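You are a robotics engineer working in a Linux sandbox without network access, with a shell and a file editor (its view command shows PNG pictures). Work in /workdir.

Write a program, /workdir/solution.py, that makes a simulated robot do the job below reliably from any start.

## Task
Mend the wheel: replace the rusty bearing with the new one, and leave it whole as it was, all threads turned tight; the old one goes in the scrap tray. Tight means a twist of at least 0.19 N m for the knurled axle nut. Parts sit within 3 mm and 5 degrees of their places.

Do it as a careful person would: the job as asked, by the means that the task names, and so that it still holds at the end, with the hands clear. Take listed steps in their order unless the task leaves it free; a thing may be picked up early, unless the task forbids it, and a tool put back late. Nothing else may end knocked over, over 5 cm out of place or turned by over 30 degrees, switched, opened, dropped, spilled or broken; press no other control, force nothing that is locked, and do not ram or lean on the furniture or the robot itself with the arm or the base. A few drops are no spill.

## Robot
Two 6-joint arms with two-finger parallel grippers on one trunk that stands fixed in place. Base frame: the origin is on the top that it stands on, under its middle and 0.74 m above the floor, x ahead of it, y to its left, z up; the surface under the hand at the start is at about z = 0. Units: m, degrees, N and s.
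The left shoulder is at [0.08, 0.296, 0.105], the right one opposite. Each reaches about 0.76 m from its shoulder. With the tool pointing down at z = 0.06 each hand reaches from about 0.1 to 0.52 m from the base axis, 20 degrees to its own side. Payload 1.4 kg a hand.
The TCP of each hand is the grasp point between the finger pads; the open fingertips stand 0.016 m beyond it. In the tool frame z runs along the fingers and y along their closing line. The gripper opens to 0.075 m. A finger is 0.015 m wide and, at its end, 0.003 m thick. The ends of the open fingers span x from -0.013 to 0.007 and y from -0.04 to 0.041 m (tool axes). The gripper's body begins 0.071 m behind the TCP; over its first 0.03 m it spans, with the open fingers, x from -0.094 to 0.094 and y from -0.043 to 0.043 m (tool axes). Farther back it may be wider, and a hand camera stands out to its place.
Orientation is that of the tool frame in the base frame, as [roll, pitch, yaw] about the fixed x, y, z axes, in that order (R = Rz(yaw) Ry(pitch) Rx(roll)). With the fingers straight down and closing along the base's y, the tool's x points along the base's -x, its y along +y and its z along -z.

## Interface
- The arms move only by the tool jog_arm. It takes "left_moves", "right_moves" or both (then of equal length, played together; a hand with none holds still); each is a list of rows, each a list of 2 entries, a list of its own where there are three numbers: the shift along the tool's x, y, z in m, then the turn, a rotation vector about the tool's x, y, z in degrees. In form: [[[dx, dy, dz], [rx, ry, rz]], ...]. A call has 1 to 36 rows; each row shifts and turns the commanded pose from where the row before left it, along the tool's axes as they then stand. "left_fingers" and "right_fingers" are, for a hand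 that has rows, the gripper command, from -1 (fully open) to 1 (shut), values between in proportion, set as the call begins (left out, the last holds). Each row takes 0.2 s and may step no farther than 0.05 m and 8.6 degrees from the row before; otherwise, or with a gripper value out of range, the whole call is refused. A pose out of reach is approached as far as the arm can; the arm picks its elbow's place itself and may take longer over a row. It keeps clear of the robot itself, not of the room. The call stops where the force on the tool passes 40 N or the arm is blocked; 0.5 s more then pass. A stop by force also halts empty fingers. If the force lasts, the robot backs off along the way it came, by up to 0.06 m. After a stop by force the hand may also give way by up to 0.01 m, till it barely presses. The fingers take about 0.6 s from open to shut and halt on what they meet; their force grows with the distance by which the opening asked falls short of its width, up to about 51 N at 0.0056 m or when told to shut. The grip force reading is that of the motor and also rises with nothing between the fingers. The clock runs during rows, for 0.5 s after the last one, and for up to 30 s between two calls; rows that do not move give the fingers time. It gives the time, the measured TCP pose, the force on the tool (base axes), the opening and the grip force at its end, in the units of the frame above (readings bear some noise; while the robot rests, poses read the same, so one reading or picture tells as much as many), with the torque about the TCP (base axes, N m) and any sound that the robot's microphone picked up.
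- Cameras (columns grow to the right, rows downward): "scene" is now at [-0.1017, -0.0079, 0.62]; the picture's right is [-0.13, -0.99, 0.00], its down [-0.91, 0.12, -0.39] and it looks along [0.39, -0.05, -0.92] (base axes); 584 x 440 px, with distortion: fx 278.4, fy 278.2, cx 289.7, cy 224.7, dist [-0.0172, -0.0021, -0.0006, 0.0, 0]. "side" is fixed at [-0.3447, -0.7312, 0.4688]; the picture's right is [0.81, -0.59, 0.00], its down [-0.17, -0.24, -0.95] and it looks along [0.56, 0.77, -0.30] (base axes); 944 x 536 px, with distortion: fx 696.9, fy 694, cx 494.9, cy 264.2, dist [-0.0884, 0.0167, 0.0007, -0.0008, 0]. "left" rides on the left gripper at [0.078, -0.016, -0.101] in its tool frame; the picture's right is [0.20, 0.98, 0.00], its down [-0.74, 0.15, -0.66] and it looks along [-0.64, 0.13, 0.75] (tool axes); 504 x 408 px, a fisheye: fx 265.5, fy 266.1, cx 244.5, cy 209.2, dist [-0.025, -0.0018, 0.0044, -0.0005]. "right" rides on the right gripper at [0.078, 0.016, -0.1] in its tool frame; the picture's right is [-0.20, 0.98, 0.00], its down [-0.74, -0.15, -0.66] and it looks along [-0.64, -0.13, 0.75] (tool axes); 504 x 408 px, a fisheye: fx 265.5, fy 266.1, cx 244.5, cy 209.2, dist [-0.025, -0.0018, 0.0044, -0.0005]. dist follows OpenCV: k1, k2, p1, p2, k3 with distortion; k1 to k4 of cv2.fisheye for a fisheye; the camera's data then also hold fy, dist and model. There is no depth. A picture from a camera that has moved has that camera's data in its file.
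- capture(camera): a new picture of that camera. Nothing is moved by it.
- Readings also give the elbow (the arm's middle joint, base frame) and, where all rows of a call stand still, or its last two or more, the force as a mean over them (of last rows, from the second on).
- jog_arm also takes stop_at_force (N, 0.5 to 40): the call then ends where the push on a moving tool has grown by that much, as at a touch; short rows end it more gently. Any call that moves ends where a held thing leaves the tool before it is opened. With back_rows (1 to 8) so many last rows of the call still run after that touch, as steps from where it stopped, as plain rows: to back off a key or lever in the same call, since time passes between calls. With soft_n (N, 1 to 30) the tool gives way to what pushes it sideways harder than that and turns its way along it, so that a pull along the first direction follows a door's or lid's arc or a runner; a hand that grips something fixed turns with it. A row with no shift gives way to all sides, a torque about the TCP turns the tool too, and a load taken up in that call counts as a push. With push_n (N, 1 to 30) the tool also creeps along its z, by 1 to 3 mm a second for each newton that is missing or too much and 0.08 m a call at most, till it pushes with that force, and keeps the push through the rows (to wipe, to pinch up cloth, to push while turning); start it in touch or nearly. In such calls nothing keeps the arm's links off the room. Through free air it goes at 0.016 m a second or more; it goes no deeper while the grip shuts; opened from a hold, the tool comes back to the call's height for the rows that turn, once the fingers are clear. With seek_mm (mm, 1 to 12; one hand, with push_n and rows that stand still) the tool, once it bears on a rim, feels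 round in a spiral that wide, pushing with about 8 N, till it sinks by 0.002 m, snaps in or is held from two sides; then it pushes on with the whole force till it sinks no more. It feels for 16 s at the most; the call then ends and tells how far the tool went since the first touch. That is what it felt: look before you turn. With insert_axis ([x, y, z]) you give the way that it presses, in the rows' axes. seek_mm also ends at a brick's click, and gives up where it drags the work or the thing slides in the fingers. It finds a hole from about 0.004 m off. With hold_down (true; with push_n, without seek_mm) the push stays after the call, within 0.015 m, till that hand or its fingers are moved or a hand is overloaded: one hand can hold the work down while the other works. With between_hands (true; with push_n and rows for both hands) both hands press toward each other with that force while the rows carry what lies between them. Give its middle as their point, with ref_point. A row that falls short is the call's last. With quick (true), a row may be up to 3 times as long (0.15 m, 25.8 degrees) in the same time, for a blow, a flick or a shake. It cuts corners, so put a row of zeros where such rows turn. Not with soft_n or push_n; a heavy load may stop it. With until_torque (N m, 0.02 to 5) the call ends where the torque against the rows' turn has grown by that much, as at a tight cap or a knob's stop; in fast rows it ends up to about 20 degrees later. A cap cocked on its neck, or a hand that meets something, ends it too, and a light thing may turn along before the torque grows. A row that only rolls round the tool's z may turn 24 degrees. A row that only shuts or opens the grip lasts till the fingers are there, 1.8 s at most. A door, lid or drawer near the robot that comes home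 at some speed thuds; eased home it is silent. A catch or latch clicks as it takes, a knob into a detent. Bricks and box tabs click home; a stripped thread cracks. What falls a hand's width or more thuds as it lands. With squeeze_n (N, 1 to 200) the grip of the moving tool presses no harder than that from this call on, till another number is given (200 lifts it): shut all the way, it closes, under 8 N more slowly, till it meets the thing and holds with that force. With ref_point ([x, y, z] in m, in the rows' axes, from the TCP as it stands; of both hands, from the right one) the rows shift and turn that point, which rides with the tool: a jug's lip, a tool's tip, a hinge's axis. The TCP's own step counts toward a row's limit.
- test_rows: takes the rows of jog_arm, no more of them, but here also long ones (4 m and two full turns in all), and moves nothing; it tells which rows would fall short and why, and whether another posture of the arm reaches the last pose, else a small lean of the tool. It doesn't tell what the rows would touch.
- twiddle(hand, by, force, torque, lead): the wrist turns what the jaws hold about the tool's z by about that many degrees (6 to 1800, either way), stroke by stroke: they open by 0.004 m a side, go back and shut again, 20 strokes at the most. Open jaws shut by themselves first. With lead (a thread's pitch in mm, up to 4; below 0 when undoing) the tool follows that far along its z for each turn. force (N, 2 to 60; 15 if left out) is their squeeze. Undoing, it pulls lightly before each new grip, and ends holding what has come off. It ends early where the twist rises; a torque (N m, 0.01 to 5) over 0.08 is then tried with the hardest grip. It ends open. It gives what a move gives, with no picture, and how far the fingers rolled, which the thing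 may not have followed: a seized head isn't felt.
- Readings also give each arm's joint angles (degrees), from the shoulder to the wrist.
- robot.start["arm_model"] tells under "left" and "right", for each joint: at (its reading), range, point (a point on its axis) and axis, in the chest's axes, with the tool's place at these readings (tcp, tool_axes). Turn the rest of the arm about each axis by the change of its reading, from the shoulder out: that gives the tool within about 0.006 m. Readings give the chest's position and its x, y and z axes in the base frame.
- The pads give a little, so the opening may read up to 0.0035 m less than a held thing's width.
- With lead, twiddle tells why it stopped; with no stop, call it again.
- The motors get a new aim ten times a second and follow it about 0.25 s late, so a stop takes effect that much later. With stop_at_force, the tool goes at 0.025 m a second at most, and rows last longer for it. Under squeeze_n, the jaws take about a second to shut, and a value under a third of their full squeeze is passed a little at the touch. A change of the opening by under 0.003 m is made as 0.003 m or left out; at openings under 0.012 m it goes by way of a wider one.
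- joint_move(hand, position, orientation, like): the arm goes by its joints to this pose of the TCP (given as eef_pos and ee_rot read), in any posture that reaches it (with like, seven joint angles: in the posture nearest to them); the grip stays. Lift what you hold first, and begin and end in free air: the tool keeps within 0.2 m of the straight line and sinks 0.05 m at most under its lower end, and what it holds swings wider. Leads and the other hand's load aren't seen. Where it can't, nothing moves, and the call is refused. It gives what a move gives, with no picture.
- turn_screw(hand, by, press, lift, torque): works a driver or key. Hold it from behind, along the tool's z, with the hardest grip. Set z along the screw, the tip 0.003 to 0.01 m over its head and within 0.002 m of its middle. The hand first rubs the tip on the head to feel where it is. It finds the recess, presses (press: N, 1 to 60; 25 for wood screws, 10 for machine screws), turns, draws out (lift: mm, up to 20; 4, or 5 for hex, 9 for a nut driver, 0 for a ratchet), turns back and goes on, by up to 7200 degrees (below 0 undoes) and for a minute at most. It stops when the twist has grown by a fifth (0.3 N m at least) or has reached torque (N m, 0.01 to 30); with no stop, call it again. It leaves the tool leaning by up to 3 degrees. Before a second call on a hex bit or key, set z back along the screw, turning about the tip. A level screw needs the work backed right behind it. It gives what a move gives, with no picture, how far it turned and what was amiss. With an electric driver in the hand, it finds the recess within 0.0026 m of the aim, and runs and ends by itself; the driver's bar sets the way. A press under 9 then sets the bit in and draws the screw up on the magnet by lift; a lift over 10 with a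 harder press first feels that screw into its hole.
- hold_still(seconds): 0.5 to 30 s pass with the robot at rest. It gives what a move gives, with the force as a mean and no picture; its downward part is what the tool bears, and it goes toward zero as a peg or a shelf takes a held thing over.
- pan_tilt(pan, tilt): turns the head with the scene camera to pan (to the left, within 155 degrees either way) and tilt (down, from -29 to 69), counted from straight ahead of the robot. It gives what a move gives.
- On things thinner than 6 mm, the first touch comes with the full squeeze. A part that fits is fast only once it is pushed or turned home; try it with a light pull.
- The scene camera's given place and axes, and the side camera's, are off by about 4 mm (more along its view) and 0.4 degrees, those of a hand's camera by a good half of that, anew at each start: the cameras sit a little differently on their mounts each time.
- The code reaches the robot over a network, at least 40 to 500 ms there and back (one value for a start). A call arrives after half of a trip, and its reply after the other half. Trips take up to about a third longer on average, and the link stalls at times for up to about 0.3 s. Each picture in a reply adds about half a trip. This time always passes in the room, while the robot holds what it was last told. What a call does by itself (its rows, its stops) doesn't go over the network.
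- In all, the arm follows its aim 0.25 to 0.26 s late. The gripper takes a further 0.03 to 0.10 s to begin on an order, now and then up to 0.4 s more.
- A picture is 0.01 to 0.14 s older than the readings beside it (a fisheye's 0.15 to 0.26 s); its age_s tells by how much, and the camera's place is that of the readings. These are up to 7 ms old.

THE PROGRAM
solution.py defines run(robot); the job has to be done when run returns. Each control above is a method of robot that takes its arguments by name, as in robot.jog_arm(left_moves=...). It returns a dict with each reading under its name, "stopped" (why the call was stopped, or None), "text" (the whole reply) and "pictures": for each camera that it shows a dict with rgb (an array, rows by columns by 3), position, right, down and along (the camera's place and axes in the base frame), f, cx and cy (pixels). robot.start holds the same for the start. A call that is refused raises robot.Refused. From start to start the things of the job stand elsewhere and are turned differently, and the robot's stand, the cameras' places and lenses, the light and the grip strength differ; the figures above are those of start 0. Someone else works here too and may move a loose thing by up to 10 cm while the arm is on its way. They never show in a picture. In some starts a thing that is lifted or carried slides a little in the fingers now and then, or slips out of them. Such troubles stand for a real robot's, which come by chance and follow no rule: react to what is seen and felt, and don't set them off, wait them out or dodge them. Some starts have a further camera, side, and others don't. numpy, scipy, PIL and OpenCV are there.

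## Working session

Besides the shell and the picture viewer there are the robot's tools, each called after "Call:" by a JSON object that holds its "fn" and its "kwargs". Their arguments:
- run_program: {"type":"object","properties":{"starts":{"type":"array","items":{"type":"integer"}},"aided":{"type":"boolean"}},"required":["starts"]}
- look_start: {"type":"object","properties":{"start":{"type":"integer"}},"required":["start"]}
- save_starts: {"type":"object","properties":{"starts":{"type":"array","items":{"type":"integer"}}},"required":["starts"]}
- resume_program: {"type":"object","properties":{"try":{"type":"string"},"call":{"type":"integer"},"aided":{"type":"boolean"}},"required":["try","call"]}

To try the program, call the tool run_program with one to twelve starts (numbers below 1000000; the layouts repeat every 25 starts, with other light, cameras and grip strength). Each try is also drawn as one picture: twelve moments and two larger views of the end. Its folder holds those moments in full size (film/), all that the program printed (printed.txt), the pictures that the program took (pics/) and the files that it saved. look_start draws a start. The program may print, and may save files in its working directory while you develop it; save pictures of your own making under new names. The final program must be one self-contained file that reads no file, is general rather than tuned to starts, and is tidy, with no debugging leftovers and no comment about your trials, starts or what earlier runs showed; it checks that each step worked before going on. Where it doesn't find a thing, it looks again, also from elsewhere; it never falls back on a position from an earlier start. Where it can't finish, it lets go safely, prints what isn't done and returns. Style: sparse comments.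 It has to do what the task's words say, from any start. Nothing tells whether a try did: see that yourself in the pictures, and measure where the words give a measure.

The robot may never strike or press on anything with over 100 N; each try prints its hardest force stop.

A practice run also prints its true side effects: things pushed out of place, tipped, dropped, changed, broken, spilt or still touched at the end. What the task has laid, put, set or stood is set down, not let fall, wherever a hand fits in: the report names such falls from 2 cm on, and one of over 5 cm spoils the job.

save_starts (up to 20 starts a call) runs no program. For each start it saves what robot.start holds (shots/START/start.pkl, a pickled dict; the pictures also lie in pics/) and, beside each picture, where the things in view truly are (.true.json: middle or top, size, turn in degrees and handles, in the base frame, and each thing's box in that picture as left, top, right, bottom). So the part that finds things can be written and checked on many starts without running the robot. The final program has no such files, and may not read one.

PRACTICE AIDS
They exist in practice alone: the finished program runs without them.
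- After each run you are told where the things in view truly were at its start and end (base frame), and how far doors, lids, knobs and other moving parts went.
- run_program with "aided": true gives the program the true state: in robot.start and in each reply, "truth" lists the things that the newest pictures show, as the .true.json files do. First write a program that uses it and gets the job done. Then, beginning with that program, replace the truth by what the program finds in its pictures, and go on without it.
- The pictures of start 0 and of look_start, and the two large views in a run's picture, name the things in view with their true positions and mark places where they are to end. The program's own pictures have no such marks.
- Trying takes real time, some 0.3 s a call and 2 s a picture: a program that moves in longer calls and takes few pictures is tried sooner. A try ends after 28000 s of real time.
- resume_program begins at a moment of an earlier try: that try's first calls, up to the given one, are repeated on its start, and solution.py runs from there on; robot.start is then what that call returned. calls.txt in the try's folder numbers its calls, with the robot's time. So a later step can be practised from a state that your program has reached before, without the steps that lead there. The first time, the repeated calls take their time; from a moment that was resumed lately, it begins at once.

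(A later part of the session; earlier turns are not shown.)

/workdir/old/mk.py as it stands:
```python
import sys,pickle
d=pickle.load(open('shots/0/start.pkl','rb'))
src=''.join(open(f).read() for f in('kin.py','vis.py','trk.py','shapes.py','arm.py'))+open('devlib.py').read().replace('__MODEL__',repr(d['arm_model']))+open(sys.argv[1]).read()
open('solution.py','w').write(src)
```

```bash
cd /workdir; ls; ls runs/082_start418; cat runs/082_start418/printed.txt | tail -40; cat runs/082_start418/calls.txt | tail -60
```

```text
a.txt
arm.py
b.txt
devlib.py
dv.py
ed.py
exp_18.py
exp_18b.py
exp_18c.py
exp_18d.py
exp_drift.py
exp_keep.py
exp_map.py
exp_nut.py
exp_plan.py
fing.py
fing2.py
kin.py
lst.py
m.png
m2.png
mk.py
mkexp.py
mkmap.py
mkonly.sh
mont.py
obs.pkl
off.py
old
pics
reach.py
rp.py
runs
shapes.py
shots
sm.sh
solution.py
src
start0
t_18.py
t_all.py
t_bad.py
t_bias.py
t_case.py
t_case2.py
t_cmp.py
t_dish.py
t_ex.py
t_floor.py
t_fr.py
t_fr2.py
t_gl.py
t_keep.py
t_keep2.py
t_keep3.py
t_keep4.py
t_lie.py
t_lies2.py
t_lies3.py
t_low.py
t_ov.py
t_own.py
t_park.py
t_pics.py
t_pink.py
t_pole.py
t_px.py
t_rust.py
t_rust2.py
t_rust3.py
t_shape.py
t_survey.py
t_truck.py
t_truck2.py
t_var.py
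t_wheel.py
top.py
trk.py
var.pkl
vis.py
z1.py
calls.txt
film
film.png
pics
printed.txt
solution.py
new bearing: the right hand cannot get to the new bearing
new bearing: the left arm fell short
new bearing: the left hand camera does not find the new bearing
Traceback (most recent call last):
  File "solution.py", line 1679, in run
    if not job.manages(action, *arguments):
           ~~~~~~~~~~~^^^^^^^^^^^^^^^^^^^^
  File "solution.py", line 1645, in manages
    action(*arguments, **options)
    ~~~~~~^^^^^^^^^^^^^^^^^^^^^^^
  File "solution.py", line 1589, in shift
    self.search(arm, part, near)
    ~~~~~~~~~~~^^^^^^^^^^^^^^^^^
  File "solution.py", line 1203, in search
    view = self.look_at(arm, spot, 0, (0.17, 0.25, 0.35))
  File "solution.py", line 1130, in look_at
    arm.drive(path, free=0.4)
    ~~~~~~~~~^^^^^^^^^^^^^^^^
  File "solution.py", line 699, in drive
    short = np.clip(path[-1] - self.q, -0.01, 0.01) * free
                    ~~~~~~~~~^~~~~~~~
TypeError: unsupported operand type(s) for -: 'float' and 'NoneType'
446 662.2 s test_rows
447 665.2 s jog_arm
448 665.2 s capture
449 668.1 s test_rows
450 675.9 s jog_arm
451 677.6 s jog_arm
452 677.7 s capture
453 682.0 s test_rows
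454 689.9 s jog_arm
455 692.6 s jog_arm
456 692.7 s capture
457 697.2 s test_rows
458 700.6 s jog_arm
459 700.7 s capture
460 705.5 s test_rows
461 709.9 s jog_arm
462 710.0 s capture
463 714.2 s test_rows
464 717.4 s jog_arm
465 717.5 s capture
466 721.4 s test_rows
467 724.4 s jog_arm
468 724.4 s capture
469 728.4 s test_rows
470 735.2 s jog_arm
471 735.3 s capture
472 740.5 s test_rows
473 744.2 s jog_arm
474 744.3 s capture
475 748.6 s test_rows
476 752.0 s jog_arm
477 752.1 s capture
478 756.5 s test_rows
479 759.9 s jog_arm
480 759.9 s capture
481 766.9 s test_rows
482 774.3 s jog_arm
483 774.4 s capture
484 781.7 s test_rows
485 786.9 s jog_arm
486 786.9 s capture
487 791.7 s test_rows
488 794.8 s jog_arm
489 794.9 s capture
490 801.8 s jog_arm
491 801.9 s test_rows
492 805.5 s jog_arm
493 806.2 s joint_move
494 806.4 s test_rows
495 810.2 s jog_arm
496 810.2 s capture
497 813.3 s test_rows
498 816.3 s jog_arm
499 816.3 s capture
500 819.4 s test_rows
501 822.7 s jog_arm
502 822.8 s capture
503 826.6 s test_rows
504 834.4 s jog_arm
505 835.8 s jog_arm
```

```bash
cd /workdir; wc -l src/*.py; cat mk.py; cat ed.py; cat off.py; cat t_18.py
```

```text
  118 src/a_geo.py
  146 src/b_parts.py
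  235 src/c_see.py
  313 src/d_arm.py
  914 src/e_job.py
  137 src/z_dev.py
 1863 total
"""mk.py final | dev [stop=N] [resume=runs/X/ckNN.pkl]"""
import sys,pickle,glob,base64
src=''.join(open(f).read() for f in sorted(glob.glob('src/[a-y]_*.py')))
if sys.argv[1]=='final':
    src=''.join(l for l in src.splitlines(True) if '#DEV' not in l)
else:
    o=dict(a.split('=') for a in sys.argv[2:]); res=None
    if 'resume' in o:
        b=open(o['resume'],'rb').read(); res=base64.b64encode(b).decode(); print('call',pickle.loads(b)['calls'])
    src+=open('src/z_dev.py').read().replace('__MODEL__',repr(pickle.load(open('shots/0/start.pkl','rb'))['arm_model'])).replace('__RESUME__',repr(res)).replace('__STOP__',o.get('stop','None')).replace('__ONLY__',o.get('only','0')).replace('__LOST__',repr(o.get('lost'))).replace('__UNDO__','['+o.get('undo','')+']')
open('solution.py','w').write(src); compile(src,'solution.py','exec'); print(len(src.splitlines()),'lines')
def sub(f,*pairs):
    s=open(f).read()
    for a,b in pairs:
        assert s.count(a)==1,(f,a,s.count(a))
        s=s.replace(a,b)
    open(f,'w').write(s)
def between(f,a,b,new):
    s=open(f).read(); i=s.index(a); j=s.index(b,i); open(f,'w').write(s[:i]+new+s[j:])
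import pickle,json,glob
src=''.join(open(f).read() for f in sorted(glob.glob('/workdir/src/[a-y]_*.py')))
exec(''.join(l for l in src.splitlines(True) if '#DEV' not in l))
np.set_printoptions(precision=1, suppress=True, linewidth=200)
def things(s):
    T={}
    for f in glob.glob(f'/workdir/shots/{s}/pics/*.true.json'):
        for t in json.load(open(f))['things']:
            if 'centre' in t: T[t['name']+('0' if t['name']=='bearing' and t['centre'][2]<0.05 else '')]=t
    return T
def layout(s):
    T=things(s); L=T['leaflet']
    return dict(axle=np.array(T['sack truck wheel']['centre'])*LEVEL, spare=np.array(T['bearing0']['centre'])*LEVEL,
                tray=(np.array(T['scrap tray']['centre'])*LEVEL,T['scrap tray']['yaw']), leaflet=(np.array(L['centre'])*LEVEL-0.0965*toward(L['yaw']+90),L['yaw']+90))
class Fake:
    Refused=KeyError
    def __init__(s,n): s.start=pickle.load(open(f'/workdir/shots/{n}/start.pkl','rb'))
    def test_rows(s,**k): return dict(text='')
def mkjob(s):
    job=Job(Fake(s)); L=layout(s); job.axle,job.tray,job.leaflet=L['axle'],L['tray'],L['leaflet']; job.place={SPARE:L['spare']}; job.stack=[]
    job.tilt={'right':-25}
    return job
if __name__=='__main__':
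    import sys
    for s in map(int,sys.argv[1:]):
        job=mkjob(s); arm=job.right; foot=job.place[SPARE]; print(s,foot*1000,job.tray)
        print('     '+''.join('%4d'%y for y in range(-130,131,10)))
        for opening in (0.067,0.057):
          for tilt in (-39,-31,-25,-19,-10,5,15):
            hold=pinch(SPARE,tilt); line='%4d '%tilt
            for yaw in range(-130,131,10):
                P=job.postures(arm,hold,foot,opening,HOVER,[SPARE],[yaw])
                line+='%4.0f'%(P[0][1]*1000) if P else '   -'
            print(line)
exec(open('off.py').read().split("if __name__")[0])
job=mkjob(18); foot=job.place[SPARE]; arm=job.right; part=SPARE
top, rim = part.shape.height + 0.002, WIDEST / 2 + part.shape.radius - 0.0035
plate=lambda P: np.hypot(norm(np.maximum(np.abs(P[:,:2]-[0.065,-0.3])-[0.035,0.1],0),axis=1),np.maximum(P[:,2]-0.035,0))
for aside in (rim,-rim):
  for what in ('slack','room','plate','gain'):
    print(aside,what); print('     '+''.join('%4d'%y for y in range(-130,131,10)))
    for tilt in (-55,-45,-35,-25,-15) if what!='gain' else (-25,):
        hold=pinch(SPARE,tilt,aside,top-part.grip); line='%4d '%tilt
        for yaw in range(-130,131,10):
            R=tool(arm.heading(foot)+yaw,tilt)
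            js=[arm.solve(stand(hold,foot+z*UP,R)) for z in (0,HOVER)]
            sl=min(map(arm.chain.slack,js))
            if sl<-5: line+='   -'; continue
            hands=[arm.balls(q,0.075) for q in js]
            v={'slack':sl,'room':1000*min(job.clearance(b,[SPARE,STAND]) for b in hands),'plate':1000*(plate(hands[0])-hands[0][:,3]).min(),'gain':1000*(job.room_at(dragged(hold,foot,R),part)-job.room_at(foot,part))}[what]
            line+='%4.0f'%v
        print(line)
```

```bash
cd /workdir; cat src/d_arm.py; cat src/a_geo.py
```

```text
# The arms

STILL = [[0, 0, 0], [0, 0, 0]]
WIDEST, BLOCKED = 0.075, 0.009
STIFFNESS = np.array([80.0, 80, 80, 40, 10, 10])
LAG = np.array([0, 0, 0, 0.5, 0.5, 0.5])
PAD = np.array([-0.002, 0, 0.01])
# The hand in tool axes, in mm; a finger's y counts from its inner face.
FINGER = np.array([(5, 0, 16), (5, 3, 16), (-4.4, 0, 16), (-4.4, 3, 16), (7, 0, -11), (7, 7, -11), (-28, 0, -11),
                   (-28, 7, -11), (7, 16, -32), (-46, 0, -32), (-46, 16, -32), (7, 25, -54), (-64, 25, -54),
                   (7, 0, -71), (7, 25, -71), (-79, 0, -71), (-79, 25, -71)]) / 1000
FINGER_HULL = np.vstack([FINGER, *(np.linspace(FINGER[a], FINGER[b], 4)[1:3] for a, b in ((2, 6), (3, 7), (6, 9), (7, 10)))])
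FINGERTIP = np.array([(6.9, 5.4, -6), (4.9, 3, 16), (4.9, 0, 16), (-4.4, 0, 16), (-18.2, 0, 0)]) / 1000
RAIL = np.array([(7, y, z) for y in (-50, 50) for z in (-64, -110)]) / 1000
HAND_BALLS = np.array([(*(34 * toward(a) + [-44, 0, -88]), 18) for a in range(0, 360, 45)]
                      + [(-44, 0, z, 45) for z in (-130, -180, -230)] + [(75, 0, -112, 32), (30, 0, -125, 20)]) / 1000


def pinch(part, tilt, aside=0.0, higher=0.0):
    """The part in tool axes, as a hand with that tilt should hold it."""
    axis = tool(0, tilt).T @ UP
    return part.body(PAD + [0, aside, 0] - (part.grip + higher) * axis, axis)


def tilt_of(hold):
    return np.degrees(np.arctan2(-hold.axis[0], -hold.axis[2]))


def propped(part, hold, tilt):
    """An upright stand-in for the held part, to set it down on its rim with the hand at that tilt."""
    axis, half = tool(0, tilt).T @ UP, part.shape.height / 2
    cos, sin = hold.axis @ axis, norm(np.cross(hold.axis, axis))
    return part.body(hold.at(half) - ((part.shape.a - [0, half]) @ [sin, -cos]).max() * axis, axis)


def stand(hold, foot, R):
    """The tool pose near R that stands what is held upright on foot."""
    R = rotv(np.cross(R @ hold.axis, UP)) @ R
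    return foot - R @ hold.foot, R


def dragged(hold, foot, R):
    """About where the part ends when the finger that stands on it closes."""
    return foot - 0.025 * np.sign(hold.foot[1]) * R[:, 1] * LEVEL


def eased(length, step):
    """Shares of a way, row by row, with a soft start and end."""
    n = int(np.ceil(length / step - 1e-6))
    paces = np.array([0.5] + [1] * (n - 1) + [0.4, 0.1] if n > 1 else [1])
    return np.cumsum(paces) / paces.sum()


def on_finger(points, gap, side):
    return (points + [0, gap / 2, 0]) * [1, side, 1]


class Arm:
    """Poses are true ones: they come from the read joints plus offsets that the hand camera learns, site by site."""

    def __init__(self, robot, name):
        self.robot, self.name = robot, name
        self.chain = Chain(robot.start['arm_model'][name], np.array(robot.start['chest position']))
        self.base = self.chain.points[0] * LEVEL
        self.offset = np.radians([0, 0.5, 0.5, 1.0, 0, 0])
        self.spread = np.diag(np.radians([2.5, 1.2, 1.2, 2.5, 2.0, 2.0]) ** 2)
        self.site, self.sites = 'axle', {}
        self.friction = np.radians([[0.35, 0.7, 0.65, 0.6, 0.55, 0.46], [0.43, 1.0, 1.0, 0.5, 0.64, 0.54]])
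        self.gain, self.camera_shift = 1.0, np.zeros(3)
        self.part = self.hold = None
        self.load, self.width, self.unsure, self.heard = 0.0, 0.0, False, ''
        self.read(robot.start)
        self.aim = self.lead = self.learnt_at = self.q

    def read(self, reply):
        value = {key[len(self.name) + 1:]: np.array(v) for key, v in reply.items() if key.startswith(self.name + '_')}
        self.reading = value['eef_pos'], Rotation.from_euler('xyz', value['ee_rot'], degrees=True).as_matrix()
        self.joints = value['joint angles'].tolist()
        self.q = self.chain.inverse(*self.reading, np.radians(self.joints)[self.chain.used])
        self.gap, self.twist = float(value['finger_gap']), value['moment'][2]
        self.heard += ' '.join(line for line in reply.get('text', '').split('\n') if 'heard' in line)
        self.reply = reply  #DEV

    @property
    def pose(self):
        return self.chain.forward(self.q + self.offset)[:2]

    @property
    def held(self):
        return self.hold.carried(*self.pose)

    def heading(self, p):
        return heading_of(p - self.base)

    def swung(self, q):
        return np.degrees(q[0]) * np.sign(self.chain.axes[0, 2])

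    def perch(self, heading, radius=0.21):
        """Joint positions with the hand high up, at that heading and radius from the arm's base."""
        pose = self.base + [radius, 0, 0.213], tool(0, 14)
        q = self.chain.inverse(*pose, self.chain.guess(*pose))
        return np.r_[np.radians(heading) * np.sign(self.chain.axes[0, 2]), q[1:]]

    def gate(self, heading):
        """A perch on the way to that heading, well away from the trunk."""
        side = np.sign(self.base[1])
        return self.perch(side * max(side * heading, -25), 0.19)

    def solve(self, pose, near=None):
        q = self.chain.inverse(*pose, self.chain.guess(*pose) if near is None else near + self.offset)
        return None if q is None else q - self.offset

    def slack(self, *poses):
        return min(self.chain.slack(self.solve(pose)) for pose in poses)

    def balls(self, q, gap=None):
        """The wrist, the hand and, unless a gap is given, what it holds, as balls (x, y, z, radius)."""
        fingers = np.vstack([on_finger(FINGER_HULL, gap or self.gap, side) for side in (-1, 1)])
        balls = [HAND_BALLS, np.c_[fingers, np.full(len(fingers), 0.001)]]
        if self.part and not gap:
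            r = self.part.shape.height / 2
            rim = circle(self.hold.at(r), self.hold.axis, self.part.shape.radius - 0.8 * r)
            balls.append(np.c_[rim, np.full(len(rim), r)])
        balls = np.vstack(balls)
        p, R, points, axes = self.chain.links(q + self.offset)
        motor = points[4] + 0.04 * axes[4] * np.sign(axes[4] @ (points[4] - points[5]))
        return np.vstack([np.c_[p + balls[:, :3] @ R.T, balls[:, 3]], np.c_[[points[3], motor], [0.04, 0.036]]])

    def passes(self, path, then=()):
        """Whether the robot would follow these joint positions without meeting itself."""
        aims = self.aims([*path, *then])[0]
        picks = np.unique(np.linspace(0, len(path) - 1, 36 - len(then)).round().astype(int))
        rows = self.rows([aims[i] for i in picks] + aims[len(path):], np.inf)[0]
        return 'short' not in self.robot.test_rows(**{self.name + '_moves': rows})['text']

    def anchor(self):
        """Makes the commanded pose a known one."""
        p, R = self.reading
        self.aim = self.lead = self.q
        angles = Rotation.from_matrix(R).as_euler('xyz', degrees=True)
        with suppress(self.robot.Refused):
            self.read(self.robot.joint_move(hand=self.name, position=p.tolist(), orientation=angles.tolist(), like=self.joints))

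    def jog(self, rows, opening=None, **options):
        """Returns whether the rows ran out, rather than ending on the torque asked for."""
        if opening is not None:
            options[self.name + '_fingers'] = float(np.clip(1 - 2 * opening / WIDEST, -1, 1))
        reply = self.robot.jog_arm(**{self.name + '_moves': rows}, **options)
        self.read(reply)
        stop, short = reply['stopped'] or '', 'out of reach' in reply['text']
        note(self, reply)  #DEV
        if stop:
            self.aim = self.lead = self.q
        elif short:
            self.anchor()
        if self.part and self.gap < max(self.width - 0.008, 0.005):
            raise Slipped(f'the {self.part.name} slipped out')
        if stop and 'torque grew' not in stop:
            raise Blocked(stop)
        if short:
            raise Trouble(f'the {self.name} arm fell short')
        return not stop

    def fingers(self, opening):
        self.jog([STILL] * 2, opening)

    def rows(self, aims, scale=1):
        """The rows to these aims and the aim that they end in. The robot rounds rows, so the remainder is carried on."""
        rows, last, aims = [], self.aim, list(aims)
        p0, R0 = self.chain.forward(last)[:2]
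        while aims:
            p, R = self.chain.forward(aims[0])[:2]
            shift, turn = (R0.T @ (p - p0)).round(4), np.degrees(logr(R0.T @ R)).round(1)
            if norm(shift) > 0.049 * scale or norm(turn) > 8.5 * scale:
                aims.insert(0, (last + aims[0]) / 2)
            else:
                rows.append([shift.tolist(), turn.tolist()])
                p0, R0, last = p0 + R0 @ shift, R0 @ rotv(np.radians(turn)), aims.pop(0)
        end = self.chain.inverse(p0, R0, last)
        return rows, last if end is None else end

    def aims(self, path, push=0.0):
        """What to command for these joint positions: the aims lead by the joints' friction, lag and sag."""
        aims, lead, last, way = [], self.lead, self.q, np.zeros(6)
        for q in path:
            step = q - last
            moving = np.abs(step) > np.radians(0.025)
            way = np.where(moving, step + way * (way * step > 0), way)
            last = np.where(moving, q, last)
            lead = np.where(moving, q + np.where(step > 0, self.friction[0], -self.friction[1]), lead)
            sag = self.chain.forward(q)[2][2] * (self.load - push) / STIFFNESS
            aims.append(np.clip(lead + sag + LAG * step, self.chain.low + 0.003, self.chain.high - 0.003))
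        return aims, lead, way

    def drive(self, path, push=0.0, free=0.0, **options):
        """Follows joint positions; a move through free air corrects the friction by the share free of its error."""
        if any(self.chain.slack(q) < -4 for q in path):
            raise Trouble(f'the {self.name} arm cannot reach that far')
        q0 = self.q  #DEV
        aims, self.lead, way = self.aims([*path, path[-1]], push)
        rows, self.aim = self.rows(aims, 3 if options.get('quick') else 1)
        rows.append(STILL)
        finished = all(self.jog(rows[i:i + 36], **options) for i in range(0, len(rows), 36))
        DRIVES.append((self.name, DEV['clock'], q0, path[-1], way, self.aim, self.q, free, self.load, push, self.friction, finished, self.part and self.part.name))  #DEV
        if free:
            short = np.clip(path[-1] - self.q, -0.01, 0.01) * free
            self.friction = np.clip(self.friction + [short * (way > 0), -short * (way < 0)], 0.001, 0.03)
        return finished

    def follow(self, poses, **options):
        path = [self.q]
        for pose in poses:
            path.append(self.solve(pose, path[-1]))
            if path[-1] is None:
                raise Trouble(f'the {self.name} arm cannot reach that far')
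        return self.drive(path[1:], **options)

    def move(self, pose, step=0.015, **options):
        (p0, R0), (p, R) = self.pose, pose
        turn = logr(R0.T @ R)
        shares = eased(max(norm(p - p0) / step, np.degrees(norm(turn)) / 4), 1)
        return self.follow([(p0 + s * (p - p0), R0 @ rotv(s * turn)) for s in shares], **options)

    def settle(self, pose, within, **options):
        """Moves, and again until the hand is that close to the pose or proves blocked; returns how far off it ends."""
        self.move(pose, **options)
        for _ in range(2):
            log('  settle', (self.pose[0] - pose[0]) * 1000, np.degrees(logr(self.pose[1] @ pose[1].T)))  #DEV
            if within < norm(self.pose[0] - pose[0]) < BLOCKED:
                self.move(pose, free=0.6)
        return norm(self.pose[0] - pose[0])

    def rise(self, height, **options):
        """Goes straight up, as far toward that height of the TCP as the arm reaches."""
        p, R = self.pose
        for z in np.arange(height, p[2], -0.01):
            if self.chain.slack(self.solve((p * LEVEL + z * UP, R), self.q)) > 1:
                return self.move((p * LEVEL + z * UP, R), **options)

    def let_go(self, opening):
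        self.part = self.hold = None
        self.load, self.lead = 0.0, self.q
        rows, self.aim = self.rows([self.q])
        self.jog(rows)
        self.fingers(opening)

    def hand_view(self, pic):
        """The picture with its camera in tool axes."""
        view, (p, R) = View(pic, self.gain), self.reading
        view.carry(self.camera_shift - R.T @ p, R.T)
        return view

    def glance(self):
        return self.hand_view(self.robot.capture(camera=self.name)['pictures'][self.name])

    def look(self):
        view = self.glance()
        for side in (-1, 1):
            finger = on_finger(FINGER, self.gap, side)
            view.hide(finger[:8])
            view.hide(finger[4:])
        view.hide(RAIL)
        view.carry(*self.pose)
        return view

    def check_camera(self, views):
        """Learns from the open grey fingers where the camera really sits, and its colour cast."""
        view, steps = views[-1], np.arange(-13, 13.1, 0.25)
        shifts = np.stack(np.meshgrid(steps, steps), -1).reshape(-1, 2)
        glow = np.mean([np.log(np.maximum(v.rgb[..., 0] - 0.5 * v.rgb[..., 2], 0) + 15) for v in views], axis=0)
        found, slopes, backs = [], [], []
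        for side in (-1, 1):
            corners, counts = on_finger(FINGERTIP, self.gap, side), (14, 3, 4, 12)
            T = np.repeat(np.diff(corners, axis=0), counts, axis=0)
            P = np.repeat(corners[:-1], counts, axis=0) + T * np.concatenate([(np.arange(n) + 0.5) / n for n in counts])[:, None]
            uv = view.project(P)
            n = unit(view.project(P + 0.01 * T) - uv)[:, ::-1] * [-side, side]
            outside, inside = (view.sample(uv + shifts[:, None] + s * n, glow) for s in (1, -1))
            found.append(shifts[np.clip(outside - inside, -0.3, 0.5).mean(1).argmax()])
            tip = on_finger(np.array([0.004, 0.001, 0.01]), self.gap, side)
            slopes.append((view.project(tip + 1e-5 * np.eye(3)) - view.project(tip)).T / 1e-5)
            backs += [on_finger(np.array([0.007, y, z]), self.gap, side) for y in (0.008, 0.014) for z in (-0.04, -0.05, -0.06)]
        J, found = np.vstack(slopes), np.concatenate(found)
        shift = np.linalg.lstsq(J, found, rcond=None)[0]
        log(self.name, 'camera', shift * 1000, 'res %.2f' % np.abs(J @ shift - found).max())  #DEV
        if np.abs(J @ shift - found).max() < 1.5:
            self.camera_shift = -shift
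        greys = [v.sample(view.project(np.array([backs])))[0] for v in views]
        self.gain = balance(np.median(np.vstack(greys), axis=0), 0.0)

    def work_at(self, site):
        if site != self.site:
            self.sites[self.site] = self.offset, self.spread, self.learnt_at
            self.offset, self.spread, self.learnt_at = self.sites.get(site, self.sites[self.site])
            self.site = site

    def learn(self, seen, known, play=0.0002):
        """Shifts the offsets so that what was seen lies where it is known to be, within play; returns it in that place."""
        gone = np.degrees(np.abs(self.q - self.learnt_at))
        spread = self.spread + np.diag(np.radians(0.05 + 0.1 * np.tanh(gone) + 0.008 * gone.max()) ** 2)
        noise = seen.spread + np.diag(np.square([play, play, 0.0002, 0.003, 0.003]))
        seen, start = seen.within(*self.pose), self.offset
        for _ in range(3):
            p, R, J = self.chain.forward(self.q + self.offset)
            body = seen.carried(p, R)
            H = np.vstack([J[:3] + np.cross(J[3:].T, body.centre - p).T, np.cross(J[3:].T, body.axis).T[:2]])
            miss = np.r_[known.centre - body.centre, (known.axis - body.axis)[:2]]
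            K = spread @ H.T @ np.linalg.inv(H @ spread @ H.T + noise)
            self.offset = start + K @ (miss + H @ (self.offset - start))
        self.spread, self.learnt_at = (np.eye(6) - K @ H) @ spread, self.q
        return seen.carried(*self.pose)


"""Mends the sack truck wheel: strips the axle, swaps the rusty bearing and builds the stack up again."""
from contextlib import suppress
from itertools import permutations, product

import cv2
import numpy as np
from scipy.spatial.transform import Rotation

UP = np.array([0.0, 0.0, 1.0])
LEVEL = np.array([1.0, 1.0, 0.0])
norm = np.linalg.norm


class Trouble(Exception):
    pass


class Slipped(Trouble):
    pass


class Blocked(Trouble):
    pass


class Beyond(Trouble):
    """This hand cannot find or reach the part; the other one may."""


# Geometry

def unit(v):
    return v / norm(v, axis=-1, keepdims=True)


def ramp(x, lo, hi):
    return np.clip((x - lo) / (hi - lo), 0, 1)


def rotv(v):
    return Rotation.from_rotvec(v).as_matrix()


def logr(R):
    return Rotation.from_matrix(R).as_rotvec()


def toward(heading):
    return np.array([np.cos(np.radians(heading)), np.sin(np.radians(heading)), 0.0])


def heading_of(v):
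    return np.degrees(np.arctan2(v[1], v[0]))


def frame(axis):
    x = unit(np.cross([0.0, 1.0, 0.0], axis) if abs(axis[1]) < 0.9 else np.cross(axis, UP))
    return np.column_stack([x, np.cross(axis, x), axis])


def circle(middle, axis, radius, count=12):
    return middle + radius * np.array([toward(360 * i / count) for i in range(count)]) @ frame(axis).T


def tool(yaw, tilt):
    """Fingers down, the camera facing the heading yaw; tilt swings the fingers toward that heading."""
    return Rotation.from_euler('ZY', [yaw, 180 - tilt], degrees=True).as_matrix()


class Chain:
    def __init__(self, model, chest):
        self.used = [i for i, a in enumerate(model['axis']) if norm(a) > 0.5]
        self.at = np.radians(model['at'])[self.used]
        self.low, self.high = np.radians(model['range'])[self.used].T
        self.points = np.array(model['point'])[self.used] + chest
        self.axes = unit(np.array(model['axis'])[self.used])
        self.skews = [np.cross(np.eye(3), a) for a in self.axes]
        self.tcp = np.array(model['tcp']) + chest
        self.R = Rotation.from_matrix(np.array(model['tool_axes']).T).as_matrix()

    def links(self, q):
        """The tool's pose, and a point and the axis of each joint."""
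        R, t, points, axes = np.eye(3), np.zeros(3), [], []
        for p, a, K, d in zip(self.points, self.axes, self.skews, q - self.at):
            points.append(R @ p + t)
            axes.append(R @ a)
            S = np.eye(3) + np.sin(d) * K + (1 - np.cos(d)) * K @ K
            t = t + R @ (p - S @ p)
            R = R @ S
        return R @ self.tcp + t, R @ self.R, np.array(points), np.array(axes)

    def forward(self, q):
        p, R, points, axes = self.links(q)
        return p, R, np.vstack([np.cross(axes, p - points).T, axes.T])

    def guess(self, p, R):
        d = p - 0.15 * R[:, 2] - 0.044 * R[:, 0] - self.points[0]
        heading = np.arctan2(d[1], d[0])
        twist = (np.arctan2(-R[0, 1], R[1, 1]) - heading + np.pi) % (2 * np.pi) - np.pi
        return np.r_[heading * np.sign(self.axes[0, 2]), np.radians([10, 105, 55, 90]), twist * np.sign(self.axes[5, 2])]

    def inverse(self, p, R, q):
        """Joint angles near q for a pose, whatever the joints' ranges; None if it is beyond the arm."""
        weight = np.array([1, 1, 1, 0.2, 0.2, 0.2])
        for _ in range(30):
            here, axes, J = self.forward(q)
            e = np.r_[p - here, logr(R @ axes.T)] * weight
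            if norm(e) < 1e-5:
                return q
            J = J * weight[:, None]
            dq = np.linalg.solve(J.T @ J + 1e-4 * np.eye(6), J.T @ e)
            q = q + dq * min(1, 0.4 / np.abs(dq).max())
        return None

    def slack(self, q):
        return -np.inf if q is None else np.degrees(np.minimum(q - self.low, self.high - q).min())
```

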